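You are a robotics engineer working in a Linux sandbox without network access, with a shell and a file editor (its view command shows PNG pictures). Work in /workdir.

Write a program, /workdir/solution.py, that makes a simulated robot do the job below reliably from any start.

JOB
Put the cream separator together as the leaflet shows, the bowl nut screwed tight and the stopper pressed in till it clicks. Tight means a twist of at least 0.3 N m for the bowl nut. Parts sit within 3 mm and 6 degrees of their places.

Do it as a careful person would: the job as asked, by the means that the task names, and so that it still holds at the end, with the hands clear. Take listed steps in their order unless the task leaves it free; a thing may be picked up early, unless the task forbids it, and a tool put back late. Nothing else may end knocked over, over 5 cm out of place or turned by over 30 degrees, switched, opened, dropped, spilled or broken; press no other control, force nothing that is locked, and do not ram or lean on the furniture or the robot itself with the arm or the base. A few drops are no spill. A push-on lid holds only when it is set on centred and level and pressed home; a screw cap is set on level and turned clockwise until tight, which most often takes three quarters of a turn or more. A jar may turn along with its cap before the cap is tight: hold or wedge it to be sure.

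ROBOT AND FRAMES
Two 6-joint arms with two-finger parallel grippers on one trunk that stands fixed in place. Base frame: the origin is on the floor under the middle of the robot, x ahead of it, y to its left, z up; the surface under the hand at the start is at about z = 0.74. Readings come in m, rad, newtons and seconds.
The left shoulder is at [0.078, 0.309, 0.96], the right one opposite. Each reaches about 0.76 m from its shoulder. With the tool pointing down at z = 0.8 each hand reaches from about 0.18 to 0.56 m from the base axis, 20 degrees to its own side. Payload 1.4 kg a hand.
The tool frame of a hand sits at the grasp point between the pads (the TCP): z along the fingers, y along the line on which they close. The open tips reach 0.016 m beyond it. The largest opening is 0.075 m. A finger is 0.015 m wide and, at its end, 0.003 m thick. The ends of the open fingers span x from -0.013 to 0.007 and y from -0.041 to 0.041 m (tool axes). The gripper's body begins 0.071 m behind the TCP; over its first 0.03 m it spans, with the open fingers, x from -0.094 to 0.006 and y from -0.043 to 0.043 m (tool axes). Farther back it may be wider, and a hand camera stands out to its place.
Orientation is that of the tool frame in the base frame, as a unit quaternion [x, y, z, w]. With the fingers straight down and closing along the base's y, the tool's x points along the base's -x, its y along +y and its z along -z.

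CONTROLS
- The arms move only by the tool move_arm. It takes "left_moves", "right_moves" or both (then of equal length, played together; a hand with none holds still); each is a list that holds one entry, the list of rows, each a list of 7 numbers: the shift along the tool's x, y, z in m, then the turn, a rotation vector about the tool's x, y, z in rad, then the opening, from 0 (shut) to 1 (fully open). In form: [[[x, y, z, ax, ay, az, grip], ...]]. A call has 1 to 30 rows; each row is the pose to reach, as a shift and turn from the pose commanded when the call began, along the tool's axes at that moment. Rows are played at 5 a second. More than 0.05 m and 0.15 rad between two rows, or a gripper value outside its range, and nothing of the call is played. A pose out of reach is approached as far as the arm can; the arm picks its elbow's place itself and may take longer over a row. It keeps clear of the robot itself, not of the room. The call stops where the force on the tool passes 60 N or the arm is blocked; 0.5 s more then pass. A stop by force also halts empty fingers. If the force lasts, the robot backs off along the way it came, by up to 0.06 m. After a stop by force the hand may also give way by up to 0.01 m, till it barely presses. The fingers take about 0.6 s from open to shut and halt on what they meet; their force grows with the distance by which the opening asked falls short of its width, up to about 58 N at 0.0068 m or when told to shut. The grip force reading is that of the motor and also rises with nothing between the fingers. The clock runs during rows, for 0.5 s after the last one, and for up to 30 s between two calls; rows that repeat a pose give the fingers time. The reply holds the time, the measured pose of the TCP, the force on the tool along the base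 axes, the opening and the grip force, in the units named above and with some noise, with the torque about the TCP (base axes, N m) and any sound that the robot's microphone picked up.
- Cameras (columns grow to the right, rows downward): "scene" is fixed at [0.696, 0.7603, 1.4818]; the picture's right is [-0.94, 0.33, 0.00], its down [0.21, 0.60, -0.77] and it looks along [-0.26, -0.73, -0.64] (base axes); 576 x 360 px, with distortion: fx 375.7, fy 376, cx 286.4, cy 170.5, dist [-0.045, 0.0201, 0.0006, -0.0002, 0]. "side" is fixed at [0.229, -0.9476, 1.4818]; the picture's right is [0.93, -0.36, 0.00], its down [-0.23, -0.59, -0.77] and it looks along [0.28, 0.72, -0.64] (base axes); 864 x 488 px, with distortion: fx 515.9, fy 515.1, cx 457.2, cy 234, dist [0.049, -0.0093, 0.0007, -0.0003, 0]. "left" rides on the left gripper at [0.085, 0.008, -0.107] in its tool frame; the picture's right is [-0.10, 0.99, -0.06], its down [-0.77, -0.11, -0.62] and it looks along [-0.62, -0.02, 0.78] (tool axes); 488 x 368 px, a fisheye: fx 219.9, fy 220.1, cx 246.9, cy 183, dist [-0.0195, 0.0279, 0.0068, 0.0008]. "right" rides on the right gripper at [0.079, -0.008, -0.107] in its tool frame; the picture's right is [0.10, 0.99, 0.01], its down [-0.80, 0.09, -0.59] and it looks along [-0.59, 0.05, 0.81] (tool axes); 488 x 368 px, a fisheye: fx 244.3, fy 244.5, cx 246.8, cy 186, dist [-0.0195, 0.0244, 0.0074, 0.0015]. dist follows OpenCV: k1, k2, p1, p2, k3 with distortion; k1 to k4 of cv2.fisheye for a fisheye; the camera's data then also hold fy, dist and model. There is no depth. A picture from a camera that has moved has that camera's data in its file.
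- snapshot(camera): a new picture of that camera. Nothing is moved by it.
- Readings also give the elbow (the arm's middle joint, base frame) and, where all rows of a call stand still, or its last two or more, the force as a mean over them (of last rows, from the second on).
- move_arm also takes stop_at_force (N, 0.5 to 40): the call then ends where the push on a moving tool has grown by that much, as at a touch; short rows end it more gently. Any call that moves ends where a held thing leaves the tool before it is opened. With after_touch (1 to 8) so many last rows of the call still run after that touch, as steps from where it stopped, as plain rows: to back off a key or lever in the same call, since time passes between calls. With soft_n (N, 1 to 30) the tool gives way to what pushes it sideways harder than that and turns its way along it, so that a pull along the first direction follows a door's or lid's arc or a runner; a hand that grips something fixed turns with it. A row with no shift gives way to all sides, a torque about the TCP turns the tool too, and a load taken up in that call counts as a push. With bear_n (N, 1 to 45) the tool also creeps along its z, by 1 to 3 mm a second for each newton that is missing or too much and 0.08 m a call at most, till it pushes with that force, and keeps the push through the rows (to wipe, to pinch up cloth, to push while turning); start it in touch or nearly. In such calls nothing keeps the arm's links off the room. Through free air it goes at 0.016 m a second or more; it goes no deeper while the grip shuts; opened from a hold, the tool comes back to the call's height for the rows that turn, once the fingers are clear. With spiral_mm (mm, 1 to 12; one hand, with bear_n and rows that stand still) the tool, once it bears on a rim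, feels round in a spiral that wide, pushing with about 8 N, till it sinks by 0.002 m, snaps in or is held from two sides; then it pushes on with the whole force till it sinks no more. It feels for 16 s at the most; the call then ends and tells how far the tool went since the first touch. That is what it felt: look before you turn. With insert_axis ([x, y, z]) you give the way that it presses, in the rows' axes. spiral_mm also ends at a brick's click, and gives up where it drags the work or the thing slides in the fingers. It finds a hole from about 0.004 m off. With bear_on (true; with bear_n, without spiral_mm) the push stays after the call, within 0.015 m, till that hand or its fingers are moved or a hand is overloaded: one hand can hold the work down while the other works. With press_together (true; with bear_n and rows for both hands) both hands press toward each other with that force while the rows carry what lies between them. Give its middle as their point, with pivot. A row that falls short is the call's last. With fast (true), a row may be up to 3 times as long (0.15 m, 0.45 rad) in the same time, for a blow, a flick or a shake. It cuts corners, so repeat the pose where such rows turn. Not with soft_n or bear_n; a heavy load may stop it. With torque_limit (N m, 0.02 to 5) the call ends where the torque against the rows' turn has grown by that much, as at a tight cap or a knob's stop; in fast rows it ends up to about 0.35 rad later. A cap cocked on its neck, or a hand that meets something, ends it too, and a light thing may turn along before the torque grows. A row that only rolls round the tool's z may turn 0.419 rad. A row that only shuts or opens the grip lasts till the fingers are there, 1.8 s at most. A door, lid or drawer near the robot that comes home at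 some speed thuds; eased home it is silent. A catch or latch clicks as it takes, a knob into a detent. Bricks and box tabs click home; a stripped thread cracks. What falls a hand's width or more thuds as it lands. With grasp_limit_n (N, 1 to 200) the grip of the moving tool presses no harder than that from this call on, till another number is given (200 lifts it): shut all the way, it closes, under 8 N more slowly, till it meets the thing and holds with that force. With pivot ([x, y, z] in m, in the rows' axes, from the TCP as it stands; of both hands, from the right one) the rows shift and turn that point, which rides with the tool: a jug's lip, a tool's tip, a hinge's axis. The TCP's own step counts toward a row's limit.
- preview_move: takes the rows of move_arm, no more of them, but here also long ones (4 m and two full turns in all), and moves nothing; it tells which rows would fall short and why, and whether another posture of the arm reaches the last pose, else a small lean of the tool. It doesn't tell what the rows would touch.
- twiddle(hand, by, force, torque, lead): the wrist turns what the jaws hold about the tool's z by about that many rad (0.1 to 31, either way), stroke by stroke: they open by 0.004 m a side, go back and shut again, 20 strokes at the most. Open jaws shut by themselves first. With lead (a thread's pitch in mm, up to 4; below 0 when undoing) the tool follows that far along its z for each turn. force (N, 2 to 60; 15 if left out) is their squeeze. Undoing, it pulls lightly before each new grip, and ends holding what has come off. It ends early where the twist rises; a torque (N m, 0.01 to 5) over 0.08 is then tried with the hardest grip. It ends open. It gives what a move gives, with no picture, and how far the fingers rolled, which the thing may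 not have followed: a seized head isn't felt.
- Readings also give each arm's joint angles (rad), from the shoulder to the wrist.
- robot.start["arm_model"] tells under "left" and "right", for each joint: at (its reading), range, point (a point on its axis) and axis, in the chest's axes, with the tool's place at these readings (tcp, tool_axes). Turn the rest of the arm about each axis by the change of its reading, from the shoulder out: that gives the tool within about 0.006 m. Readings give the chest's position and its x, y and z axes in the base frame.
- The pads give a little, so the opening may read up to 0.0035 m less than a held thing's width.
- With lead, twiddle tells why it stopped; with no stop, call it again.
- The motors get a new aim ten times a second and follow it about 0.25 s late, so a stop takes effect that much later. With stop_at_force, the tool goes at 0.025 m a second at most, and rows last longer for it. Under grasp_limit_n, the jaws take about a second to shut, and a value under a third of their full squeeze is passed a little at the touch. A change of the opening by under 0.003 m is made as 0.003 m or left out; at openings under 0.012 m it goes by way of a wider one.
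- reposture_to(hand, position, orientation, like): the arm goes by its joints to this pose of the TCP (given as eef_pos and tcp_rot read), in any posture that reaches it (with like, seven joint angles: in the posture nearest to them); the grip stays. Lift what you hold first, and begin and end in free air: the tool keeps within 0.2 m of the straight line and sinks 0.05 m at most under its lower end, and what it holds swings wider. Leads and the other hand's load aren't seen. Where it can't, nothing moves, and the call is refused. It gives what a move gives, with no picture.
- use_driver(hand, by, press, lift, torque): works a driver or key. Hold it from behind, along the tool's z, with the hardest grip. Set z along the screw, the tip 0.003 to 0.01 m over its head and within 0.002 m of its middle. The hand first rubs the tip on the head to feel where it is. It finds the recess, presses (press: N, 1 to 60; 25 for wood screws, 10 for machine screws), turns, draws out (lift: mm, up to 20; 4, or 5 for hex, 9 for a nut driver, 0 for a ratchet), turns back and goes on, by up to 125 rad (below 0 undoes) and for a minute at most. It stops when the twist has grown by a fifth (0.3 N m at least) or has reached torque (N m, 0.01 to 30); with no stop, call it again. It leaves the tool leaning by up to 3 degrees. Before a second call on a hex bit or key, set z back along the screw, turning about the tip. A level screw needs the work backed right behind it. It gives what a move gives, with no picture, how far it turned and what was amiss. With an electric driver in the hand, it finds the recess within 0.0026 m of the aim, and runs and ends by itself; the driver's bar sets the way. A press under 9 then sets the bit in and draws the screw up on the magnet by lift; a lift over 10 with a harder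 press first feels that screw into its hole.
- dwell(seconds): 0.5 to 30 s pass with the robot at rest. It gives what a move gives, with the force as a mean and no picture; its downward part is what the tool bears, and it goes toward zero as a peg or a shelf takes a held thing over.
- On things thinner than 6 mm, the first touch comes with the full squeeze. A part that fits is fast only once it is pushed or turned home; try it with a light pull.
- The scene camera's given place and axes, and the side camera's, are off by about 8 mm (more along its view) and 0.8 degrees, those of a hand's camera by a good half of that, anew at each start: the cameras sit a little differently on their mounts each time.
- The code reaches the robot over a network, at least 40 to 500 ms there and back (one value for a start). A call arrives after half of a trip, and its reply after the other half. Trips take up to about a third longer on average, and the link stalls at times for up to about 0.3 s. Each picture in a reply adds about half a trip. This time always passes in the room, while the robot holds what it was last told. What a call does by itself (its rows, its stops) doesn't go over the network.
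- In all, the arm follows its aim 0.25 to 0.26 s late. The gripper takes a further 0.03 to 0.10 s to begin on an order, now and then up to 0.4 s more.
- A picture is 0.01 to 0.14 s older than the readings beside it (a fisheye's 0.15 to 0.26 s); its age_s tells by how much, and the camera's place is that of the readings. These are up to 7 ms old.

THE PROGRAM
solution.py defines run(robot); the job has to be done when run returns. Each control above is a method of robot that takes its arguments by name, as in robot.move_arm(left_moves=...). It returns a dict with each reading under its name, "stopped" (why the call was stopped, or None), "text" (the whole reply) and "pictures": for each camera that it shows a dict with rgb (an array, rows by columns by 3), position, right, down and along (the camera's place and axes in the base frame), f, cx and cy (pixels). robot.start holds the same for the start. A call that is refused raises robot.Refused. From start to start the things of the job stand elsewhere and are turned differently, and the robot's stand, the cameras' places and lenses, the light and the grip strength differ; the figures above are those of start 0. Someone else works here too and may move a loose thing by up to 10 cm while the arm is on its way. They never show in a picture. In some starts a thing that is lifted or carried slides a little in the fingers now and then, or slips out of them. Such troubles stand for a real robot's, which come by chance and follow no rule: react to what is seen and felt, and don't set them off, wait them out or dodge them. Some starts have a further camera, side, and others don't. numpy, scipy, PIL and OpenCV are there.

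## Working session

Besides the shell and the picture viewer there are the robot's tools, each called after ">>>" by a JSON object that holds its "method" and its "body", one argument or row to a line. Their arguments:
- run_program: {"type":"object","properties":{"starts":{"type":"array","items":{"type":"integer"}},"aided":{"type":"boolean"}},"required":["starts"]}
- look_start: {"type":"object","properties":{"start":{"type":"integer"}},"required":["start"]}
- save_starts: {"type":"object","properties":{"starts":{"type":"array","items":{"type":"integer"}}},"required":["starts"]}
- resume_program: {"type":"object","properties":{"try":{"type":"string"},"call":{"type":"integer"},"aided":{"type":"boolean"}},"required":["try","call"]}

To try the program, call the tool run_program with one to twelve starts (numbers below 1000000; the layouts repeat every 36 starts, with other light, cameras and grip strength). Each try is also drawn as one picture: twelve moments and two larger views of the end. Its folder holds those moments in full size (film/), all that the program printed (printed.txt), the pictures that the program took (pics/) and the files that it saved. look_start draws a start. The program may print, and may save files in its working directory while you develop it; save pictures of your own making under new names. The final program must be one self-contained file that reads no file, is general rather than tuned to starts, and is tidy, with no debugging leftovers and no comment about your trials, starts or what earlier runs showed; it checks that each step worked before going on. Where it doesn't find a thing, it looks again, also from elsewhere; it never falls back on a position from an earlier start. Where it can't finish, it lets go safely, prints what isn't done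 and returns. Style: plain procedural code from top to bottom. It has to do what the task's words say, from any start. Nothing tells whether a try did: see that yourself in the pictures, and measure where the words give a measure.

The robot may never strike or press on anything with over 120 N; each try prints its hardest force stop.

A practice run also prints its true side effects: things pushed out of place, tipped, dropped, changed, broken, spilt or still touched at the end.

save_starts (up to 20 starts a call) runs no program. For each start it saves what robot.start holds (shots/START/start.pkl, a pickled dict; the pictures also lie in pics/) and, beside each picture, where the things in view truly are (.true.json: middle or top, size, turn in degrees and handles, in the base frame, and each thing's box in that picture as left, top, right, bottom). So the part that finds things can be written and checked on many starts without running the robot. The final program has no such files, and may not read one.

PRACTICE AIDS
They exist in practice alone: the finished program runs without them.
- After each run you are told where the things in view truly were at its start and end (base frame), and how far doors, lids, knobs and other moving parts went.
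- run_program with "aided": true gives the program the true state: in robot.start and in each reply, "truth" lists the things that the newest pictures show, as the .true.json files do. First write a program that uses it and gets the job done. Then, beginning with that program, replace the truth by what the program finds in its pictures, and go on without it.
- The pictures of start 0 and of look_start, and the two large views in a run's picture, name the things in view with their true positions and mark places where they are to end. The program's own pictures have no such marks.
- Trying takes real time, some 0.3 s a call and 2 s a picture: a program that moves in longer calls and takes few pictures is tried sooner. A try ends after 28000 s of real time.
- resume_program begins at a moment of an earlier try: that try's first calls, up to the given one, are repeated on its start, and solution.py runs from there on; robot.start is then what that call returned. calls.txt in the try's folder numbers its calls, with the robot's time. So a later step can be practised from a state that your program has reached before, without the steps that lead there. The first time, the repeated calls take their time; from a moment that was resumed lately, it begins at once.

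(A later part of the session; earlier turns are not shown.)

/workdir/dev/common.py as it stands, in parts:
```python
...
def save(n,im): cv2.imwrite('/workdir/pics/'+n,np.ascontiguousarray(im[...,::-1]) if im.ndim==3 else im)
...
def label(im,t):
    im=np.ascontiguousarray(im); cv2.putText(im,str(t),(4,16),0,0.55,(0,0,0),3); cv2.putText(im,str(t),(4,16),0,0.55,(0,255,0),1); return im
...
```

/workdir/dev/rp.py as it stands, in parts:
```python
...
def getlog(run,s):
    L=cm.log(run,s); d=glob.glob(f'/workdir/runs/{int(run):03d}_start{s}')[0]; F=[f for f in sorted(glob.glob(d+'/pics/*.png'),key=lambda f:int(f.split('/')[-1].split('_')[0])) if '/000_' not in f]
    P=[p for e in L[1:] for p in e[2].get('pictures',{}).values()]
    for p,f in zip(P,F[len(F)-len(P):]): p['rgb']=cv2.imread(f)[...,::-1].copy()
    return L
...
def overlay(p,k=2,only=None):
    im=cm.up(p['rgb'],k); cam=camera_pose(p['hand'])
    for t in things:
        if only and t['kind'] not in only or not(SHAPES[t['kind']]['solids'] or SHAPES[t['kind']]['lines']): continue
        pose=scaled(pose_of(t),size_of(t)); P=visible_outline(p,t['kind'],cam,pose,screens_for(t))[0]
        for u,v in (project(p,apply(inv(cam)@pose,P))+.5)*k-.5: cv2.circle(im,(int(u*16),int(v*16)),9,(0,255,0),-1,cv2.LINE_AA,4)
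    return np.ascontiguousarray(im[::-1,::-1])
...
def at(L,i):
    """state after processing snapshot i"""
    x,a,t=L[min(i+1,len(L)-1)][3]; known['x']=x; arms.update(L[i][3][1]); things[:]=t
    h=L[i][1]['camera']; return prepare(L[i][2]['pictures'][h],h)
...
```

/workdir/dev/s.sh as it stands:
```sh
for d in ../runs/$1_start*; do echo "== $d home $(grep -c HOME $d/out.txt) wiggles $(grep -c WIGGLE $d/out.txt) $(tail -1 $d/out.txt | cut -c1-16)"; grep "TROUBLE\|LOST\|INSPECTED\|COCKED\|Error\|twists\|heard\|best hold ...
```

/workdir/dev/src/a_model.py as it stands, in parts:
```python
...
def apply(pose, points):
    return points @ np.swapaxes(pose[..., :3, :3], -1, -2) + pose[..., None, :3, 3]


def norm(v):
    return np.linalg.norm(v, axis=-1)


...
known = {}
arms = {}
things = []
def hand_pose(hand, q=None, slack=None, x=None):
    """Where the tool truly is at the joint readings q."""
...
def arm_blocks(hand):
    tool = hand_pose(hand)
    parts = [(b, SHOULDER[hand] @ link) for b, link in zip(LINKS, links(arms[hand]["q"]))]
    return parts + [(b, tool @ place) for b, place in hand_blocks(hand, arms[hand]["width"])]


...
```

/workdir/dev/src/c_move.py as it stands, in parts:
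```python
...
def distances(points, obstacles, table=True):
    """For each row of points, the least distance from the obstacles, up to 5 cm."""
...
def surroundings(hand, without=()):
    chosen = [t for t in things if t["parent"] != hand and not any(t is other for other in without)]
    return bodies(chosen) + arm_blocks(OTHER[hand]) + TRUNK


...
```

```bash
cd /workdir/dev; cat rp.py v.py common.py | head -150; bash s.sh 018 14
```

```text
import time,sys,glob,pickle,types,common as cm, edge as eg
exec(''.join(open(f).read() for f in sorted(glob.glob('/workdir/dev/src/[a-z]_*.py'))))
def say(*a): print(*a)
def getlog(run,s):
    L=cm.log(run,s); d=glob.glob(f'/workdir/runs/{int(run):03d}_start{s}')[0]; F=[f for f in sorted(glob.glob(d+'/pics/*.png'),key=lambda f:int(f.split('/')[-1].split('_')[0])) if '/000_' not in f]
    P=[p for e in L[1:] for p in e[2].get('pictures',{}).values()]
    for p,f in zip(P,F[len(F)-len(P):]): p['rgb']=cv2.imread(f)[...,::-1].copy()
    return L
class Replay:
    def __init__(s,L): s.L=L; s.i=0; s.start=L[0][2]
    def __getattr__(s,n):
        def f(**k):
            s.i+=1; assert s.L[s.i][0]==n,(s.i,n,s.L[s.i][0]); return s.L[s.i][2]
        return f
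def overlay(p,k=2,only=None):
    im=cm.up(p['rgb'],k); cam=camera_pose(p['hand'])
    for t in things:
        if only and t['kind'] not in only or not(SHAPES[t['kind']]['solids'] or SHAPES[t['kind']]['lines']): continue
        pose=scaled(pose_of(t),size_of(t)); P=visible_outline(p,t['kind'],cam,pose,screens_for(t))[0]
        for u,v in (project(p,apply(inv(cam)@pose,P))+.5)*k-.5: cv2.circle(im,(int(u*16),int(v*16)),9,(0,255,0),-1,cv2.LINE_AA,4)
    return np.ascontiguousarray(im[::-1,::-1])
KN={'brass':'top disc','milk':'milk spout','cream':'cream spout','chamber':'float chamber'}
def compare(tr):
    O,s=eg.things(tr); o=[]
    for (n,c),t in zip(O,tr):
        T=[pose_of(x) for x in things if x['kind']==KN.get(n,n)]
        if not T: o.append(n+' MISSING'); continue
        T=min(T,key=lambda T:norm(T[:3,3]-c)); o.append('%s %.0f'%(n[:3],norm(T[:2,3]-c[:2])*1e3)+(' (%.0f)'%(wrap(heading(T)-t['yaw']*DEG)/DEG) if n in('milk','cream') else ''))
    print('  s %.3f/%.3f'%(known['x'][0],s),'dz %.1f'%((known['x'][1]-O[0][1][2])*1e3),'yaw %.1f/%d'%(heading(pose_of(named('base')))/DEG,tr[-1]['yaw']+90),*o)
def at(L,i):
    """state after processing snapshot i"""
    x,a,t=L[min(i+1,len(L)-1)][3]; known['x']=x; arms.update(L[i][3][1]); things[:]=t
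    h=L[i][1]['camera']; return prepare(L[i][2]['pictures'][h],h)
def crop(p,P,r=60,k=4,over=True,gain=1):
    u,v=project(p,apply(inv(camera_pose(p['hand'])),np.array([P])))[0]; im=overlay(p,k)[::-1,::-1] if over else cm.up(p['rgb'],k)
    im=cv2.getRectSubPix(np.ascontiguousarray(im),(2*r*k,2*r*k),(u*k,v*k))[::-1,::-1]
    return (255*(im/255.)**(1/gain)).astype(np.uint8)
def survey_pics(L,n=16):
    begin(Replay(L)); P=[]
    for i,e in enumerate(L):
        if e[0]=='snapshot' and len(P)<n:
            arms.update({h:dict(a) for h,a in e[3][1].items()}); P.append(prepare(e[2]['pictures'][e[1]['camera']],e[1]['camera']))
    return P
# v.py run start kind idx...
exec(open('rp.py').read())
L=getlog(sys.argv[1],sys.argv[2]); ims=[]
for i in map(int,sys.argv[4:]):
    while L[i][0]!='snapshot': i-=1
    p=at(L,i); T=[t for t in things if t['kind']==sys.argv[3]]
    if not T: ims.append(cm.label(overlay(p,1),i)); continue
    t=max(T,key=lambda t:(t['parent'] in SIDES,t['parent']=='base')); P=pose_of(t)[:3,3]
    ims+=[cm.label(crop(p,P,50,3,False),i),crop(p,P,50,3)]
cm.save('a.png',cm.sheet(ims,6 if T else 3))
import json,glob,pickle,numpy as np,cv2
def load(s): return pickle.load(open(f'/workdir/shots/{s}/start.pkl','rb'))
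def truth(s):
    best=[]
    for f in glob.glob(f'/workdir/shots/{s}/pics/*.true.json'):
        t=json.load(open(f))['things']
        if len(t)>len(best): best=t
    return best
def proj(p,P):
    P=np.asarray(P,float); sh=P.shape[:-1]
    R=np.array([p['right'],p['down'],p['along']]); c=(P.reshape(-1,3)-np.array(p['position']))@R.T
    d=p['dist']
    if p['model']=='fisheye':
        r=np.hypot(c[:,0],c[:,1])+1e-12; t=np.arctan2(r,c[:,2]); t2=t*t
        td=t*(1+t2*(d[0]+t2*(d[1]+t2*(d[2]+t2*d[3]))))
        x=c[:,0]/r*td; y=c[:,1]/r*td
    else:
        a=c[:,0]/c[:,2]; b=c[:,1]/c[:,2]; r2=a*a+b*b
        k=1+r2*(d[0]+r2*(d[1]+r2*d[4]))
        x=a*k+2*d[2]*a*b+d[3]*(r2+2*a*a); y=b*k+d[2]*(r2+2*b*b)+2*d[3]*a*b
    return np.stack([x*p['f']+p['cx'],y*p['fy']+p['cy']],-1).reshape(sh+(2,))
def top(p,z,x0=0.1,x1=1.0,y0=-0.7,y1=0.7,res=0.0025):
    X,Y=np.meshgrid(np.arange(x1,x0,-res),np.arange(y1,y0,-res),indexing='ij')
    uv=proj(p,np.stack([X,Y,X*0+z],-1)).astype(np.float32)
    return cv2.remap(p['rgb'],uv[...,0],uv[...,1],cv2.INTER_CUBIC)
def save(n,im): cv2.imwrite('/workdir/pics/'+n,np.ascontiguousarray(im[...,::-1]) if im.ndim==3 else im)
def sheet(ims,cols):
    h=max(i.shape[0] for i in ims); w=max(i.shape[1] for i in ims)
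    rows=(len(ims)+cols-1)//cols
    o=np.zeros((rows*h,cols*w,3),np.uint8)
    for k,i in enumerate(ims):
        o[k//cols*h:k//cols*h+i.shape[0],k%cols*w:k%cols*w+i.shape[1]]=i
    return o
def label(im,t):
    im=np.ascontiguousarray(im); cv2.putText(im,str(t),(4,16),0,0.55,(0,0,0),3); cv2.putText(im,str(t),(4,16),0,0.55,(0,255,0),1); return im
def rays(p,uv):
    uv=np.asarray(uv,float); sh=uv.shape[:-1]; uv=uv.reshape(-1,2)
    x=(uv[:,0]-p['cx'])/p['f']; y=(uv[:,1]-p['cy'])/p['fy']; d=np.asarray(p['dist'],float)
    if p['model']=='fisheye':
        td=np.hypot(x,y)+1e-12; t=td.copy()
        for _ in range(10):
            t2=t*t
            t-=(t*(1+t2*(d[0]+t2*(d[1]+t2*(d[2]+t2*d[3]))))-td)/(1+t2*(3*d[0]+t2*(5*d[1]+t2*(7*d[2]+t2*9*d[3]))))
        c=np.stack([x/td*np.sin(t),y/td*np.sin(t),np.cos(t)],-1)
    else:
        u=cv2.undistortPoints(np.stack([x,y],-1)[:,None],np.eye(3),d)[:,0]
        c=np.c_[u,np.ones(len(u))]; c/=np.linalg.norm(c,axis=1)[:,None]
    return (c@np.array([p['right'],p['down'],p['along']])).reshape(sh+(3,))
def tri(obs):
    A=np.zeros((3,3)); b=np.zeros(3)
    for p,uv in obs:
        d=rays(p,uv); M=np.eye(3)-np.outer(d,d); A+=M; b+=M@np.array(p['position'])
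    return np.linalg.solve(A,b)
def onplane(p,uv,z):
    d=rays(p,uv); o=np.array(p['position']); return o+d*((z-o[2])/d[...,2:3])
np.set_printoptions(precision=4,suppress=True,linewidth=200)
def log(run,s='*'):
    return pickle.load(open(glob.glob(f'/workdir/runs/{int(run):03d}_start{s}/log.pkl')[0],'rb'))
def pics(run,s='*'):
    return {i:dict(p,cam=c) for i,e in enumerate(log(run,s)) if i for c,p in e[2].get('pictures',{}).items()}
def up(im,k): return cv2.resize(im,None,fx=k,fy=k,interpolation=cv2.INTER_CUBIC)
== ../runs/018_start100 home 15 wiggles 0 756 real 2233.01
303 TROUBLE the nut is not where it was
500   twists [0.12, 0.36, 0.38, 0.5, 0.53, 0.6, 0.59] 55.0
661 TROUBLE the left arm was stopped in row 7 (left hand): the arm was blocked (forearm on something outside); the commanded pose is now the measured 
671 TROUBLE the left arm was stopped in row 7 (left hand): the arm was blocked (forearm on something outside); the commanded pose is now the measured 
682 TROUBLE the left arm was stopped in row 7 (left hand): the arm was blocked (forearm on something outside); the commanded pose is now the measured 
692 TROUBLE the left arm was stopped in row 7 (left hand): the arm was blocked (forearm on something outside); the commanded pose is now the measured 
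702 TROUBLE the left arm was stopped in row 8 (left hand): the arm was blocked (forearm on something outside); the commanded pose is now the measured 
713 TROUBLE the left arm was stopped in row 7 (left hand): the arm was blocked (forearm on something outside); the commanded pose is now the measured 
723 TROUBLE the left arm was stopped in row 7 (left hand): the arm was blocked (forearm on something outside); the commanded pose is now the measured 
734 TROUBLE the left arm was stopped in row 7 (left hand): the arm was blocked (forearm on something outside); the commanded pose is now the measured 
744 TROUBLE the left arm was stopped in row 7 (left hand): the arm was blocked (forearm on something outside); the commanded pose is now the measured 
754 TROUBLE the left arm was stopped in row 7 (left hand): the arm was blocked (forearm on something outside); the commanded pose is now the measured 
Not done: stopper
== ../runs/018_start101 home 9 wiggles 0 301 real 533.786
299 TROUBLE neither hand can take the nut
299 TROUBLE neither hand can take the nut
299 TROUBLE neither hand can take the nut
299 TROUBLE neither hand can take the nut
299 TROUBLE neither hand can take the nut
299 TROUBLE neither hand can take the nut
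299 TROUBLE neither hand can take the nut
299 TROUBLE neither hand can take the nut
299 TROUBLE neither hand can take the nut
299 TROUBLE neither hand can take the nut
Not done: nut, milk spout, cream spout, float chamber, float, hopper, stopper
== ../runs/018_start102 home 8 wiggles 0 795 real 1004.03
257 TROUBLE the hood is not where it was
311 TROUBLE the hood is not where it was
365 TROUBLE the hood is not where it was
419 TROUBLE the hood is not where it was
475 TROUBLE the hood is not where it was
528 TROUBLE the hood is not where it was
582 TROUBLE the hood is not where it was
635 TROUBLE the hood is not where it was
689 TROUBLE the hood is not where it was
743 TROUBLE the hood is not where it was
Not done: hood, nut, milk spout, cream spout, float chamber, float, hopper, stopper
== ../runs/018_start103 home 15 wiggles 1 818 real 1900.09
514   twists [0.24, 0.34, 0.42, 0.51, 0.54, 0.61, 0.65] 56.2
650 TROUBLE the float is not where it was
817 TROUBLE no clear way for the right arm
817 TROUBLE no clear way for the right arm
817 TROUBLE no clear way for the right arm
817 TROUBLE no clear way for the right arm
817 TROUBLE no clear way for the right arm
817 TROUBLE no clear way for the right arm
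817 TROUBLE no clear way for the right arm
817 TROUBLE no clear way for the right arm
817 TROUBLE no clear way for the right arm
817 TROUBLE no clear way for the right arm
Not done: stopper
== ../runs/018_start104 home 15 wiggles 0 630 real 1709.00
454   twists [0.37, 0.44, 0.55, 0.56] 49.9
617 TROUBLE a pose is out of reach
619 TROUBLE a pose is out of reach
620 TROUBLE a pose is out of reach
621 TROUBLE a pose is out of reach
622 TROUBLE a pose is out of reach
623 TROUBLE a pose is out of reach
624 TROUBLE a pose is out of reach
625 TROUBLE a pose is out of reach
626 TROUBLE a pose is out of reach
627 TROUBLE a pose is out of reach
Not done: stopper
== ../runs/018_start105 home 15 wiggles 0 691 real 2090.53
433   twists [0.24, 0.33, 0.37, 0.42, 0.43, 0.5, 0.49, 0.59, 0.58] 54.6
522 TROUBLE the float is not where it was
668   press 19 w 0.0219 -4.2 -1.5 -5.3 lean 1.6 turn -60.2  F[-2.1, -0.2, 13.1] M[0.19, -0.06, -0.01]  heard: snap
675 TROUBLE the right arm was stopped in row 12 (right hand): the arm was blocked; the commanded pose is now the measured one
681 TROUBLE a pose is out of reach
683 TROUBLE a pose is out of reach
684 TROUBLE a pose is out of reach
685 TROUBLE a pose is out of reach
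686 TROUBLE a pose is out of reach
687 TROUBLE a pose is out of reach
688 TROUBLE a pose is out of reach
689 TROUBLE a pose is out of reach
Not done: stopper
== ../runs/018_start24 home 16 wiggles 3 994 real 2556.29
449 TROUBLE the fingers missed the nut
454 TROUBLE the nut is not where it was
521 TROUBLE the fingers missed the nut
526 TROUBLE the nut is not where it was
694   twists [0.04, 0.21, 0.28, 0.31, 0.28, 0.28, 0.29, 0.34, 0.31, 0.27] 59.2
712   twists [0.15, 0.28, 0.32, 0.29, 0.34, 0.38, 0.44, 0.48, 0.46, 0.51] 58.6
839 best hold milk spout 0.3759457283788187 left 30.0
855 best hold cream spout 0.3610806061423001 right 4.999999999999915
952   press 24 w 0.0231 -4.4 -1.2 -6.4 lean 0.9 turn 0.0  F[2.3, -0.1, 15.1] M[-0.06, 0.07, -0.08]  heard: snap
957 TROUBLE the right arm was stopped in row 11 (right hand): the arm was blocked; the commanded pose is now the measured one
977 best hold milk spout 0.26079273237564665 left 50.0
The separator is put together.
== ../runs/018_start4 home 0 wiggles 4 330 real 454.697
117   INSPECTED 0.15 0.1 -0.0 2.0 lean 0.0 turn -105.3 T(517 14 798 yaw 97 tilt 112) 
117 TROUBLE the spindle is not on the separator
The spindle is nowhere to be seen.
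Not done: spindle, disc, disc, disc, disc, disc, disc, top disc, hood, nut, milk spout, cream spout, float chamber, float, hopper, stopper
```

```bash
cd /workdir/runs; for s in 24 105; do echo == $s; grep -n -A30 "choose stopper" 018_start$s/out.txt | grep -v look | cut -c1-200 | head -44; done
```

```text
== 24
392:900 choose stopper 0.228 right 0 35 0 False
394-904 pick stopper right 0.41654534208142296 [ 1.9  0.3 -3.4 -1.5 -2.1  0.2]
396-907  down 0.3813297970482721 [ 0.9 -1.7  0.5  3.9 -0.4  2.5]
397-909  shut 0.0229 0.024
399-912  hold 0.3848239202691633 [ -0.5  -0.1   0.1  22.6 -69.2  -3. ] 0.0229 T(436 -28 795 yaw -96 tilt 2)
401-915  hold 0.3494275650451963 [ -0.7   0.1   0.3  23.5 -67.9  -4.9] 0.0229 T(497 -193 1032 yaw -101 tilt 4)
402-915   above 0.3 -4.4 85.5 lean 0.1 turn 0.4 T(497 -193 1032 yaw -101 tilt 4) 
404-920   other 2.0 -1.4 23.5 lean 0.4 turn -0.6 T(501 -185 970 yaw -101 tilt 4) 
405-922   entry -0.3 0.1 18.9 lean 0.1 turn 0.1  
406-923   lowered 3.6 1.3 14.8 lean 1.4 turn 0.1  F[2.4, 1.0, 2.9] M[0.01, 0.09, -0.02]  
407-924   lowered 6.0 1.8 14.4 lean 2.2 turn 0.1  F[2.6, 0.7, 6.1] M[-0.09, 0.17, -0.04]  
408-924 WIGGLE 0.002
409-927   lowered 3.6 2.2 14.7 lean 1.7 turn 0.2  F[0.9, 0.4, 1.3] M[-0.04, 0.1, 0.02]  
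410-928   lowered 5.9 2.8 14.3 lean 2.3 turn 0.2  F[2.9, 0.7, 4.1] M[-0.01, 0.09, 0.02]  
411-928 WIGGLE 0.004
412-931   lowered 3.5 1.5 14.8 lean 1.6 turn 0.3  F[0.4, -0.4, 3.3] M[-0.01, 0.11, -0.01]  
413-932   lowered 4.3 2.2 14.5 lean 2.1 turn 0.4  F[0.6, 0.2, 3.4] M[-0.04, 0.1, -0.02]  
414-932 WIGGLE 0.006
415-935   lowered 0.7 -0.9 5.0 lean 0.2 turn 0.1  F[-1.3, -2.3, -0.6] M[-0.02, -0.02, 0.06]  
418-941   released 0.45 0.2 -0.9 -1.0 lean 0.8 turn 0.1 T(497 -186 948 yaw -100 tilt 0) 
419-941 best hold stopper 0.4732650153803923 right 30.0
421-944 pick stopper right 0.4614417790827799 [-2.1  2.1  3.1 -5.8 -3.1 -2.6]
== 105
354:631 choose stopper 0.271 left 0 40 -60 False
356-634 pick stopper left 0.41043897517683736 [-1.8 -0.7 -0.4 -1.6 -0.6  0.1]
358-637  down 0.3389090437429894 [ 0.9  0.1 -0.6  0.3  2.9  0.6]
359-638  shut 0.0217 0.0227
361-641  hold 0.3078718106892062 [ -1.9  -0.3  -2.6   0.3 -22.5   4.2] 0.0217 T(356 154 788 yaw -83 tilt 0)
363-645  hold 0.30025978634922995 [ -1.   -0.   -3.6  -0.5 -36.9  -0.5] 0.0217 T(456 9 1011 yaw -136 tilt 1)
364-645   above 1.2 3.1 83.6 lean 1.0 turn -59.2 T(456 9 1011 yaw -136 tilt 1) 
366-650   other -0.6 0.5 20.4 lean 0.5 turn -60.2 T(454 5 948 yaw -137 tilt 2) 
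367-651   entry -0.1 0.4 17.1 lean 0.2 turn -59.8  
368-652   lowered 1.0 -0.2 8.3 lean 0.1 turn -59.9  F[1.5, -1.4, 0.5] M[0.01, 0.02, 0.02]  
371-658   released 0.45 -0.3 0.0 0.1 lean 0.2 turn -59.9 T(455 6 931 yaw -136 tilt 0) 
372-658 best hold stopper 0.44908206559314673 right 35.0
374-662 pick stopper right 0.4540256411661993 [ 1.5 -1.  -0.1 -3.7 -4.3  0.3]
376-665  down 0.42338324316884257 [ 1.4 -0.2  1.7 -4.4  6.5 -2.5]
377-666  shut 0.0219 0.0227
378-668   press 19 w 0.0219 -4.2 -1.5 -5.3 lean 1.6 turn -60.2  F[-2.1, -0.2, 13.1] M[0.19, -0.06, -0.01]  heard: snap
379-669   press 24 w 0.0219 -4.3 -1.7 -5.3 lean 1.7 turn -60.5  F[-0.7, 0.5, 13.0] M[0.07, 0.03, -0.02]  
380-670   press 29 w 0.0219 -4.8 -0.9 -5.3 lean 1.9 turn -61.1  F[-0.4, -1.6, 13.8] M[0.21, 0.01, -0.03]  
381-671   press 34 w 0.0219 -4.9 -1.2 -5.2 lean 2.1 turn -61.6  F[1.2, 1.0, 13.2] M[0.07, 0.03, -0.06]  
382-672   press 39 w 0.0219 -5.0 -1.3 -5.4 lean 2.3 turn -62.1  F[-1.6, -1.5, 13.4] M[0.2, -0.09, -0.04]  
383-673   press 44 w 0.0219 -4.9 -1.9 -5.4 lean 2.5 turn -62.8  F[-0.8, -2.0, 13.2] M[0.22, -0.15, -0.01]  
384-674   press 49 w 0.0219 -4.9 -2.1 -5.6 lean 2.8 turn -63.5  F[-0.6, -1.9, 13.0] M[0.14, -0.11, 0.01]  
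```

```bash
cd /workdir/runs; sed -n 421,460p 018_start24/out.txt | grep -v "  look" | cut -c1-180; echo; grep -n "choose" 018_start*/out.txt | grep -v "choose disc" | awk '{$1=substr($1,10,3); print}' | cut -c1-70 | paste - - - | column -t -s$'\t'
```

```text
944 pick stopper right 0.4614417790827799 [-2.1  2.1  3.1 -5.8 -3.1 -2.6]
947  down 0.3458670743603075 [ 1.8 -0.9  1.4  4.4  7.8  5.4]
949  shut 0.0231 0.024
951   press 19 w 0.0231 -5.1 -0.8 -5.6 lean 0.9 turn 0.2  F[-0.8, 1.2, 15.3] M[-0.07, 0.07, 0.01]  
952   press 24 w 0.0231 -4.4 -1.2 -6.4 lean 0.9 turn 0.0  F[2.3, -0.1, 15.1] M[-0.06, 0.07, -0.08]  heard: snap
953   press 29 w 0.0231 -4.3 -1.5 -6.5 lean 1.1 turn -0.2  F[0.1, 0.6, 15.1] M[-0.04, -0.02, 0.01]  
954   press 34 w 0.0231 -4.0 -1.8 -6.6 lean 1.0 turn -0.3  F[0.9, 1.2, 14.2] M[-0.2, 0.15, -0.07]  
955   press 39 w 0.0231 -4.0 -1.9 -6.6 lean 0.9 turn -0.2  F[1.0, 0.5, 15.0] M[-0.2, 0.1, -0.08]  
956   press 44 w 0.0231 -3.7 -2.5 -6.5 lean 0.7 turn -0.2  F[0.0, 0.6, 14.7] M[-0.1, 0.07, -0.02]  
957 TROUBLE the right arm was stopped in row 11 (right hand): the arm was blocked; the commanded pose is now the measured one
962  hold 0.37659215735835566 [ 0.9 -0.2 -0.3 -4.5 -3.6 10.7] 0.0231 T(504 -194 1035 yaw -101 tilt 1)
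962   above 15.0 5.9 90.5 lean 2.7 turn 0.1 T(504 -194 1035 yaw -101 tilt 1) 
968   other -36.9 -17.3 18.9 lean 6.7 turn -0.4 T(464 -198 962 yaw -100 tilt 9) 
970   entry -0.2 -0.7 18.5 lean 0.2 turn -0.1  
971   lowered 1.2 0.6 6.5 lean 0.2 turn 0.2  F[2.4, 0.2, -1.2] M[0.03, -0.01, 0.01]  stops so far: 1
977   released 0.49 -0.3 0.6 -1.1 lean 0.4 turn 0.2 T(499 -187 946 yaw -100 tilt 0) 
977 HOME stopper
977 best hold milk spout 0.26079273237564665 left 50.0
980 pick milk spout left 0.5199380479868924 [ 0.9  2.6 -2.3 14.3  6.3  9.6]
983  down 0.5661338555654281 [-2.4 -0.1  3.2 -3.2 -7.9  8.5]
985  shut 0.0136 0.0143
992   released 0.53 0.2 -0.2 -1.3 lean 0.3 turn 0.1 T(499 -188 838 yaw 105 tilt 0) 
994 real 2556.2929837703705 cpu 128.531333033
bash: column: command not found
```

```bash
cd /workdir/runs; for d in 018_start*; do echo "== $d"; grep "choose" $d/out.txt | grep -v "choose disc" | cut -d' ' -f3- | sed 's/ False//' | tr '\n' ';'; echo; done; grep -B4 -A1 "not where" 018_start{100,103,105}/out.txt | cut -c1-200; grep -B4 -m1 "not where" 018_start102/out.txt | cut -c1-200
```

```text
== 018_start100
spindle 0.274 right 0 30 67;top disc 0.362 left 0 15 -30;hood 0.153 right 0 45 -45;nut 0.283 right 0 30 -15;nut 0.283 right 0 30 -15;milk spout 0.191 left 53.4 15 0;cream spout 0.176 right 53.4 20 0;float chamber 0.183 left 53.4 15 -15;float 0.256 right 0 35 -15;hopper 0.15 right 0 40 22;stopper 0.267 left 0 40 -75;stopper 0.267 left 0 40 -75;stopper 0.267 left 0 40 -75;stopper 0.267 left 0 40 -75;stopper 0.267 left 0 40 -75;stopper 0.267 left 0 40 -75;stopper 0.267 left 0 40 -75;stopper 0.267 left 0 40 -75;stopper 0.267 left 0 40 -75;stopper 0.267 left 0 40 -75;
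== 018_start101
spindle 0.28 right 0 30 60;top disc 0.26 left 0 40 -23;hood 0.151 right 0 50 22;nut 0.0 right 0 30 75;nut 0.0 right 0 30 75;nut 0.0 right 0 30 75;nut 0.0 right 0 30 75;nut 0.0 right 0 30 75;nut 0.0 right 0 30 75;nut 0.0 right 0 30 75;nut 0.0 right 0 30 75;nut 0.0 right 0 30 75;nut 0.0 right 0 30 75;
== 018_start102
spindle 0.26 left 0 25 22;top disc 0.332 left 0 20 -30;hood 0.209 right 0 40 7;hood 0.21 right 0 40 7;hood 0.21 right 0 40 7;hood 0.21 right 0 40 7;hood 0.209 right 0 40 7;hood 0.21 right 0 40 7;hood 0.21 right 0 40 7;hood 0.21 right 0 40 7;hood 0.21 right 0 40 7;hood 0.21 right 0 40 7;
== 018_start103
spindle 0.341 right 0 15 45;top disc 0.256 right 0 15 -22;hood 0.222 right 0 25 22;nut 0.325 right 0 15 67;milk spout 0.205 right -53.4 15 0;cream spout 0.037 left -53.4 50 15;cream spout 0.198 right 53.4 15 0;float chamber 0.143 right 53.4 30 22;float 0.277 right 0 30 38;float 0.278 right 0 30 -22;hopper 0.262 right 0 15 60;stopper 0.245 right 0 35 -15;stopper 0.245 right 0 35 -15;stopper 0.245 right 0 35 -15;stopper 0.245 right 0 35 -15;stopper 0.245 right 0 35 -15;stopper 0.245 right 0 35 -15;stopper 0.245 right 0 35 -15;stopper 0.245 right 0 35 -15;stopper 0.245 right 0 35 -15;stopper 0.245 right 0 35 -15;
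== 018_start104
spindle 0.154 right 0 45 38;top disc 0.312 left 0 25 30;hood 0.324 right 0 15 15;nut 0.336 right 0 15 30;milk spout 0.183 right -53.4 15 0;cream spout 0.142 left 53.4 30 0;float chamber 0.187 left 53.4 20 0;float 0.228 right 0 25 0;hopper 0.211 right 0 30 38;stopper 0.258 left 0 40 -60;
== 018_start105
spindle 0.277 right 0 20 52;top disc 0.331 left 0 20 30;hood 0.338 right 0 20 -30;nut 0.311 left 0 20 60;milk spout 0.186 left -53.4 20 0;cream spout 0.21 right 53.4 15 0;float chamber 0.117 right 53.4 40 0;float 0.297 right 0 30 -7;float 0.297 right 0 30 -7;hopper 0.243 right 0 25 30;stopper 0.271 left 0 40 -60;
== 018_start24
spindle 0.321 right 0 15 15;top disc 0.263 right 0 15 -22;hood 0.336 right 0 15 30;nut 0.3 right 0 15 0;nut 0.3 right 0 15 0;nut 0.286 right 0 15 22;nut 0.287 right 0 15 22;nut 0.284 right 0 10 67;milk spout 0.072 left 53.4 55 0;cream spout 0.219 right -53.4 15 0;float chamber 0.119 right -53.4 35 60;float 0.166 right 0 25 -82;hopper 0.248 right 0 20 45;stopper 0.228 right 0 35 0;
== 018_start4
spindle 0.25 right 0 40 -7;
018_start100/out.txt-299 HOME hood
018_start100/out.txt-299 choose nut 0.283 right 0 30 -15 False
018_start100/out.txt-303   look right [('hood', 0.56), ('float', 0.0), ('nut', 0.0)]
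018_start100/out.txt-303 pick nut right 0.0 [-7.   0.3  1.3  1.2 -2.8  0.9]
018_start100/out.txt:303 TROUBLE the nut is not where it was
018_start100/out.txt-355 nut [(0.54, 0.32, -0.16), (0.16, 0.4, -0.03), (0.15, 0.39, 0.08)]
--
018_start103/out.txt-645 HOME float chamber
018_start103/out.txt-645 choose float 0.277 right 0 30 38 False
018_start103/out.txt-650   look right [('float', 0.0)]
018_start103/out.txt-650 pick float right 0.0 [ 1.1  1.7 -6.6  1.6  1.9 -2.5]
018_start103/out.txt:650 TROUBLE the float is not where it was
018_start103/out.txt-702 stopper [(0.12, 0.14, -0.41), (0.09, 0.15, -0.32), (0.08, 0.15, -0.36)]
--
018_start105/out.txt-519 HOME float chamber
018_start105/out.txt-519 choose float 0.297 right 0 30 -7 False
018_start105/out.txt-522   look right [('stopper', 0.13), ('float', 0.13)]
018_start105/out.txt-522 pick float right 0.1274392847979225 [-5.  -4.6  2.9 -5.4 -8.8  1.2]
018_start105/out.txt:522 TROUBLE the float is not where it was
018_start105/out.txt-575 float [(0.46, 0.34, -0.06), (0.15, 0.13, 0.46), (0.14, 0.13, -0.34)]
252 HOME top disc
252 choose hood 0.209 right 0 40 7 False
257   look right [('top dis', 0.4), ('hood', 0.14), ('spindle', 0.23)]
257 pick hood right 0.14298686458980264 [ -6.2  -4.7   0.5  -4.6 -15.8   5.4]
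257 TROUBLE the hood is not where it was
```

```bash
cd /workdir/dev; cat > w1.py <<'E'
exec(open('rp.py').read())
L=getlog(18,102); p=at(L,256); a=cm.label(overlay(p,2),256)
L=getlog(18,100)
for i in range(655,662): print(i,L[i][0],L[i][2].get('stopped'),L[i][2].get('left_eef_pos'),L[i][2].get('left_elbow'),L[i][2].get('left_contact_force'))
cm.save('a.png',a)
E
python w1.py; ls ../runs/018_start100 ../runs/018_start100/film; sed -n 1,200p ../runs/018_start4/out.txt | grep -A32 "choose spindle" | cut -c1-170
```

```text
655 move_arm None [0.3655, 0.1671, 0.8569] [0.108, 0.2639, 1.2209] [-1.7, 2.7, 5.0]
656 dwell None [0.3655, 0.1671, 0.8569] [0.108, 0.2639, 1.2209] [-2.9, 3.9, 5.1]
657 snapshot None None None None
658 move_arm None [0.3653, 0.1655, 0.855] [0.1089, 0.263, 1.2211] [-3.1, 5.4, 8.1]
659 move_arm None [0.3635, 0.1666, 0.853] [0.1112, 0.2619, 1.2198] [-5.7, 7.4, 9.5]
660 move_arm stopped in row 7 (left hand): the arm was blocked (forearm on something outside); the commanded pose is now the measured one [0.3688, 0.1658, 0.8584] [0.108, 0.2637, 1.2208] [-1.6, 0.9, 2.0]
661 move_arm None [0.3639, 0.1708, 0.8912] [0.0941, 0.2739, 1.2232] [2.2, -2.2, -0.6]
../runs/018_start100:
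calls.txt
film
film.png
log.pkl
out.txt
pics
printed.txt
solution.py

../runs/018_start100/film:
00_0s.png
01_34s.png
02_67s.png
03_159s.png
04_222s.png
05_312s.png
06_432s.png
07_598s.png
08_791s.png
09_978s.png
10_1144s.png
11_1301s.png
52 choose spindle 0.25 right 0 40 -7 False
55   look right [('stopper', 0.16)]
55 pick spindle right 0.6192906357660326 [ 0.4 -0.9 -1.   4.4 -4.  -2.7]
58   look right []
58  down 0.6080946976516483 [ 0.6  0.6 -0.3 -3.5  4.9  4.6]
59  shut 0.0164 0.017
62   look right [('spindle', 0.1)]
62  hold 0.10386844627259631 [-1.2  0.  -0.5  3.9 -4.1 -6. ] 0.016 T(335 -115 749 yaw 143 tilt 1)
65   look right [('spindle', 0.19)]
65  hold 0.18753054711120906 [-1.2  0.  -0.5  3.9 -4.1 -6. ] 0.016 T(484 -33 817 yaw 150 tilt 60)
65   above -16.4 -17.3 13.4 lean 5.3 turn -8.9 T(484 -33 817 yaw 150 tilt 60) 
72   look left [('spindle', 0.17)]
72   other 1.3 -0.0 18.5 lean 0.5 turn -7.3 T(501 -19 828 yaw 157 tilt 71) 
76   entry 1.6 2.5 15.1 lean 0.9 turn -7.0  
77   lowered 2.8 4.5 12.1 lean 1.3 turn -7.2  F[2.0, 2.6, 1.8] M[-0.01, -0.01, 0.02]  
78   lowered 3.3 4.5 11.7 lean 1.5 turn -7.4  F[1.8, 2.5, 1.8] M[0.03, -0.08, 0.03]  
78 WIGGLE 0.002
81   lowered 4.2 3.7 11.5 lean 1.4 turn -7.5  F[1.0, 1.5, 0.2] M[0.06, 0.05, 0.02]  
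82   lowered 4.2 3.7 11.5 lean 1.3 turn -7.4  F[-1.6, 1.5, 2.2] M[0.07, -0.05, 0.01]  
82 WIGGLE 0.004
85   lowered 3.4 5.4 10.0 lean 1.2 turn -7.5  F[-0.6, 2.1, 1.5] M[-0.02, 0.07, -0.06]  
87   stroke -12 4.8 4.7 8.7 lean 1.5 turn -19.1  F[3.4, 2.6, 1.9] M[0.08, 0.0, 0.04]  
88   stroke -12 6.9 4.0 8.9 lean 1.6 turn -31.4  F[1.5, 2.6, 1.4] M[0.01, -0.09, 0.02]  
89   stroke -12 6.7 3.9 9.2 lean 1.5 turn -44.0  F[3.6, 1.9, 1.4] M[0.02, -0.04, 0.06]  
91   stroke -12 6.8 3.3 9.7 lean 1.4 turn -56.5  F[0.1, 1.0, 1.5] M[0.0, -0.1, 0.02]  
92   stroke -12 7.6 1.8 8.5 lean 1.0 turn -68.8  F[0.4, -1.2, 1.2] M[-0.03, -0.1, 0.0]  
93   stroke -12 8.2 1.3 7.5 lean 1.0 turn -80.9  F[1.6, -0.8, 1.9] M[0.02, -0.04, 0.05]  
94   stroke -12 8.5 -2.3 6.7 lean 1.5 turn -93.4  F[0.5, -1.8, 2.1] M[-0.01, -0.07, 0.02]  
95   stroke -12 10.2 -3.4 3.9 lean 1.9 turn -105.3  F[1.5, -2.0, 0.3] M[-0.06, -0.04, 0.01]  
96   lowered 10.7 -4.4 5.4 lean 2.0 turn -107.1  F[0.0, -0.2, 1.0] M[0.08, -0.04, 0.0]  
97   lowered 11.4 -5.2 5.2 lean 2.3 turn -107.3  F[1.8, 0.5, 2.4] M[0.0, -0.05, 0.01]  
97 WIGGLE 0.002
100   lowered 10.9 -4.3 4.0 lean 2.0 turn -107.3  F[-0.3, -0.7, 1.3] M[-0.03, -0.06, -0.05]  
```

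View /workdir/pics/a.png

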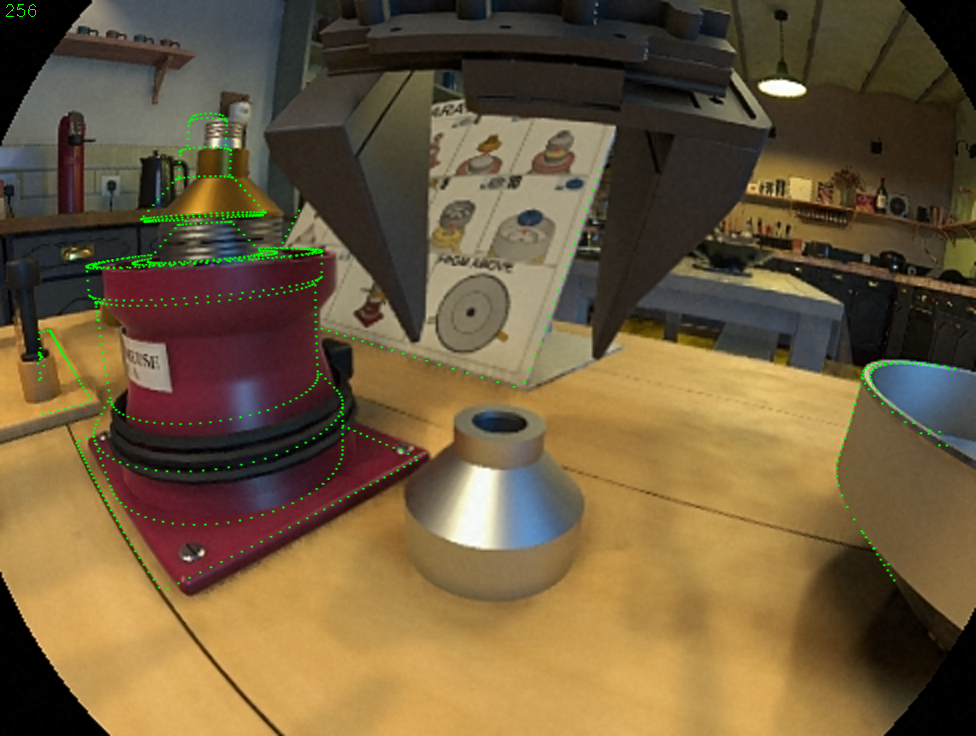

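```bash
cd /workdir/dev; cat > w2.py <<'E'
import re,glob,numpy as np
for f in sorted(glob.glob('../runs/01[4-8]_start*/out.txt')):
    k=''
    for l in open(f):
        if ' pick ' in l: k=l.split(' pick ')[1].split(' [')[0][:12]
        m=re.search(r'^(\d+)  hold (\S+) \[(.*?)\] (\S+)',l)
        if m:
            v=np.array(m[3].split(),float); s=float(m[2]) if m[2]!='None' else -1
            if np.linalg.norm(v[:3])>3.5 or np.linalg.norm(v[3:])>100 or s<.27: print(f[8:-8],m[1],k,round(s,2),v,m[4])
E
python w2.py; sed -n 1,2000p ../runs/018_start24/out.txt | grep -A42 -m1 "choose nut" | grep -v "  look"| cut -c1-150
```

```text
018_start103 626 float chambe 0.44 [ 4.4  0.3  9.3 -0.3 -9.5  5.6] 0.0007
018_start103 630 float chambe 0.41 [ 4.5  0.5  9.3  0.2 -8.6  3.4] 0.0007
018_start103 716 float right  0.41 [ -1.    0.3   3.8 -12.3  39.8   5. ] 0.0122
018_start104 555 float right  0.58 [-0.4  0.3  3.5  2.9 28.9 -4.7] 0.012
018_start104 559 float right  0.45 [-0.4  0.3  3.7 -1.8 34.9 -2. ] 0.012
018_start105 589 float right  0.42 [-2.6 -0.4  4.  -5.  39.3 10.4] 0.0125
018_start105 645 stopper left 0.3 [ -1.   -0.   -3.6  -0.5 -36.9  -0.5] 0.0217
018_start24 267 disc right 0 0.45 [ -3.8   0.2   0.2  -2.7 -14.6   0. ] 0.0572
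018_start24 270 disc right 0 0.52 [-3.7  0.2  0.2  6.6  7.3 -5.9] 0.0572
018_start24 822 float right  0.56 [ -2.8   0.4   6.5   5.2  37.6 -11.1] 0.013
018_start24 826 float right  0.48 [-2.8  0.3  6.1  0.2 49.7 -6.1] 0.013
018_start4 62 spindle righ 0.1 [-1.2  0.  -0.5  3.9 -4.1 -6. ] 0.016
018_start4 65 spindle righ 0.19 [-1.2  0.  -0.5  3.9 -4.1 -6. ] 0.016
435 choose nut 0.3 right 0 15 0 False
439 pick nut right 0.6039132277870408 [ 4.9  0.1 -0.8  4.2  3.1  0.3]
443  down 0.5803755065706586 [ -3.2  -1.  -10.8  -0.6  -0.4  -5.2]
448  shut 0.0033 0.0296
449 TROUBLE the fingers missed the nut
451 choose nut 0.3 right 0 15 0 False
454 pick nut right 0.08615336701071594 [ 0.7  0.5  3.1 -9.4  2.9 -0.9]
454 TROUBLE the nut is not where it was
508 nut [(0.51, 0.3, 0.05), (0.08, 0.44, -0.24), (0.07, 0.45, -0.12)]
508 choose nut 0.286 right 0 15 22 False
511 pick nut right 0.5250566761725363 [-1.  -1.6 -1.7 -1.8 -2.2  8.1]
515  down 0.48671810156021633 [-3.3 -1.9 -8.7  1.7 -8.3 -1.4]
520  shut 0.0 0.0296
521 TROUBLE the fingers missed the nut
523 choose nut 0.287 right 0 15 22 False
526 pick nut right 0.03897944288282817 [ 2.6 -1.4 -0.6 -7.7  2.9  2.8]
526 TROUBLE the nut is not where it was
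580 nut [(0.44, 0.3, -0.01), (0.08, 0.21, -0.46), (0.08, 0.44, -0.24)]
580 choose nut 0.284 right 0 10 67 False
583 pick nut right 0.6705019504951095 [-0.1 -5.6 -3.5  0.7 -4.8  6. ]
587  down 0.6959044686920932 [-1.8  1.1 -0.3 -0.5  4.6  1.3]
589  shut 0.0279 0.0296
592  hold 0.5787727416979735 [ -0.    0.3   0.4  11.3 -21.2  -7.4] 0.0279 T(294 -12 770 yaw -15 tilt 1)
596  hold 0.5296923585605822 [-0.   0.1  0.1  4.5 -8.8 -4.7] 0.0279 T(496 -191 920 yaw 46 tilt 2)
596   above -1.5 -1.2 23.2 lean 0.8 turn 67.3 T(496 -191 920 yaw 46 tilt 2) 
600   other -0.7 -0.1 20.3 lean 0.7 turn 67.8 T(498 -189 916 yaw 46 tilt 2) 
603   entry 0.1 -0.1 13.2 lean 0.2 turn 67.4  
604   lowered 0.8 0.3 11.7 lean 0.2 turn 67.7  F[-0.9, -1.0, 0.4] M[0.0, -0.03, 0.02]  
607   stroke -150 -1.6 -2.4 7.9 lean 1.2 turn -82.1  F[-1.7, -0.7, -0.6] M[0.02, -0.09, 0.05]  
612   anew -0.1 0.6 6.6 lean 0.1 turn 97.6  
613  shut 0.0279 0.0296
```

View /workdir/runs/018_start100/film.png

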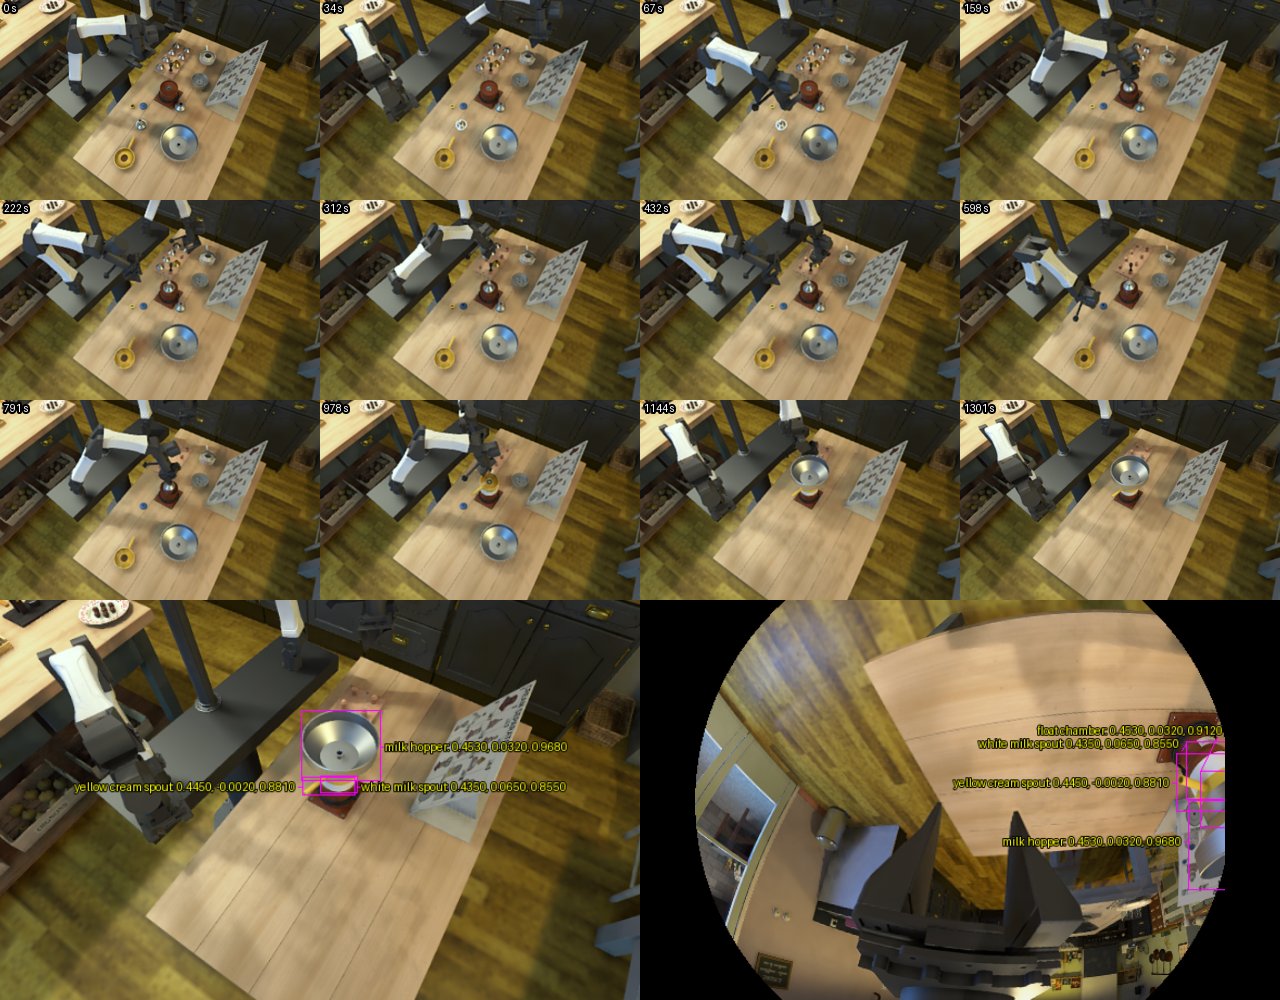

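```bash
cd /workdir/dev; cat > w1.py <<'E'
exec(open('rp.py').read())
def state(L,i):
    x,a,t=L[i][3]; known['x']=x; arms.update(a); things[:]=t
L=getlog(18,100); state(L,660)
h='left'; print(np.degrees(arms[h]['q']), L[659][2]['clock'])
for k,(b,pl) in enumerate(arm_blocks(h)[:7]):
    P=apply(pl,b['cloud']); d=distances(P[:,None],surroundings(h)); print(k,d.min(),P[d.argmin()],b['cloud'][d.argmin()])
print([(i,e[2].get('clock')) for i,e in enumerate(L) if e[2].get('stopped')])
L=getlog(18,24)
for i in list(range(439,449))+list(range(511,521)):
    state(L,i+1); print(i,L[i][0],hand_pose('right')[:3,3],np.degrees(arms['right']['q']),L[i][2].get('right_contact_force'),[l[:150] for l in L[i][2]['text'].split('\n') if not l.startswith(('left','right','chest','clock'))][:1] if L[i][0]=='move_arm' else '')
E
python w1.py
```

```text
[-37.0635   9.5005 129.615   22.7977  40.1123  65.7233] 1139.0
0 0.005942025184631383 [0.0259 0.2806 0.9659] [-0.036 -0.036  0.   ]
1 0.05 [0.0895 0.2364 1.2652] [-0.035 -0.033  0.028]
2 0.002500000176951289 [0.3612 0.0312 1.0053] [ 0.105 -0.033 -0.033]
3 0.02707519568502903 [0.3857 0.131  0.9638] [-0.0688 -0.05   -0.087 ]
4 0.04750000312924385 [0.3618 0.1398 0.9863] [-0.074 -0.03  -0.114]
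5 0.05 [0.2361 0.0617 0.8701] [-0.014 -0.014 -0.028]
6 0.05 [0.3064 0.1174 0.9616] [-0.015 -0.014 -0.134]
[(485, 861.0), (660, 1141.5), (670, 1158.2), (681, 1176.2), (691, 1193.1), (701, 1210.0), (712, 1228.1), (722, 1244.7), (733, 1262.8), (743, 1279.7), (753, 1296.3)]
439 move_arm [0.2984 0.0222 0.7858] [ 54.6776  33.4453 106.7381  19.6668   2.236   -5.2239] [-0.9, -1.1, 0.0] []
440 move_arm [0.2969 0.0236 0.769 ] [ 55.0603  35.6154 107.6845  16.4024   2.6231  -5.264 ] [-2.2, -3.0, 6.4] []
441 dwell [0.2969 0.0236 0.769 ] [ 55.0603  35.6154 107.6845  16.4024   2.6231  -5.264 ] [-1.6, -2.2, 6.5] 
442 snapshot [0.2976 0.0233 0.7699] [ 55.0603  35.6154 107.6845  16.4024   2.6231  -5.264 ] None 
443 move_arm [0.298  0.0236 0.7686] [ 55.2199  35.7705 107.7989  15.9896   1.9958  -5.9401] [-1.6, -1.5, 14.7] []
444 move_arm [0.2978 0.0237 0.7677] [ 55.3418  35.9598 107.6868  16.0342   1.7773  -5.9149] [-3.7, -4.2, 16.2] []
445 move_arm [0.2976 0.0237 0.767 ] [ 55.1639  36.2161 107.4068  16.3225   1.8295  -5.8965] [-5.2, -4.8, 19.4] []
446 move_arm [0.2977 0.0238 0.7665] [ 55.1401  36.305  107.394   16.247    1.8377  -5.8741] [-5.2, -3.7, 23.0] []
447 move_arm [0.2938 0.0354 0.766 ] [ 55.1938  36.5192 107.392   14.2682   5.3142  -5.6487] [-2.8, -4.0, 21.0] []
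448 move_arm [0.2785 0.0457 0.768 ] [ 56.3093  36.3605 107.3683  14.2999   9.1096  -6.8879] [-7.5, -1.3, 22.0] []
511 move_arm [0.3025 0.0438 0.7667] [ 56.1367  38.8207 101.6602  20.6712  -3.5651 -28.0923] [-0.8, -1.5, 6.1] []
512 dwell [0.3026 0.0436 0.7667] [ 56.116   38.7583 101.7888  20.5183  -3.6528 -28.1671] [-3.2, -2.2, 6.4] 
513 dwell [0.3026 0.0436 0.7667] [ 56.116   38.7583 101.7888  20.5183  -3.6528 -28.1671] [-1.9, -2.0, 5.3] 
514 snapshot [0.3019 0.0436 0.7676] [ 56.116   38.7583 101.7888  20.5183  -3.6528 -28.1671] None 
515 move_arm [0.3014 0.0444 0.7667] [ 56.2763  39.2887 101.0311  21.255   -3.7121 -28.2491] [-2.6, -2.8, 8.7] []
516 move_arm [0.3016 0.0445 0.7658] [ 56.331   39.5336 100.8002  21.3959  -3.8974 -28.2791] [-2.4, -1.2, 12.7] []
517 move_arm [0.3016 0.0446 0.7654] [ 56.3052  39.5977 100.7978  21.3319  -3.9079 -28.3643] [-0.8, -0.3, 14.4] []
518 move_arm [0.3013 0.0446 0.7648] [ 56.4828  39.7169 100.7506  21.34    -4.1885 -28.387 ] [-1.0, -0.1, 17.3] []
519 move_arm [0.3119 0.0256 0.7652] [ 55.1398  39.2138 101.6492  22.4869  -7.7808 -26.8003] [-0.1, -5.5, 16.7] []
520 move_arm [0.3016 0.0443 0.7653] [ 56.3465  39.293  101.4317  20.5837  -3.9414 -28.1323] [-3.6, -2.9, 17.2] []
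```

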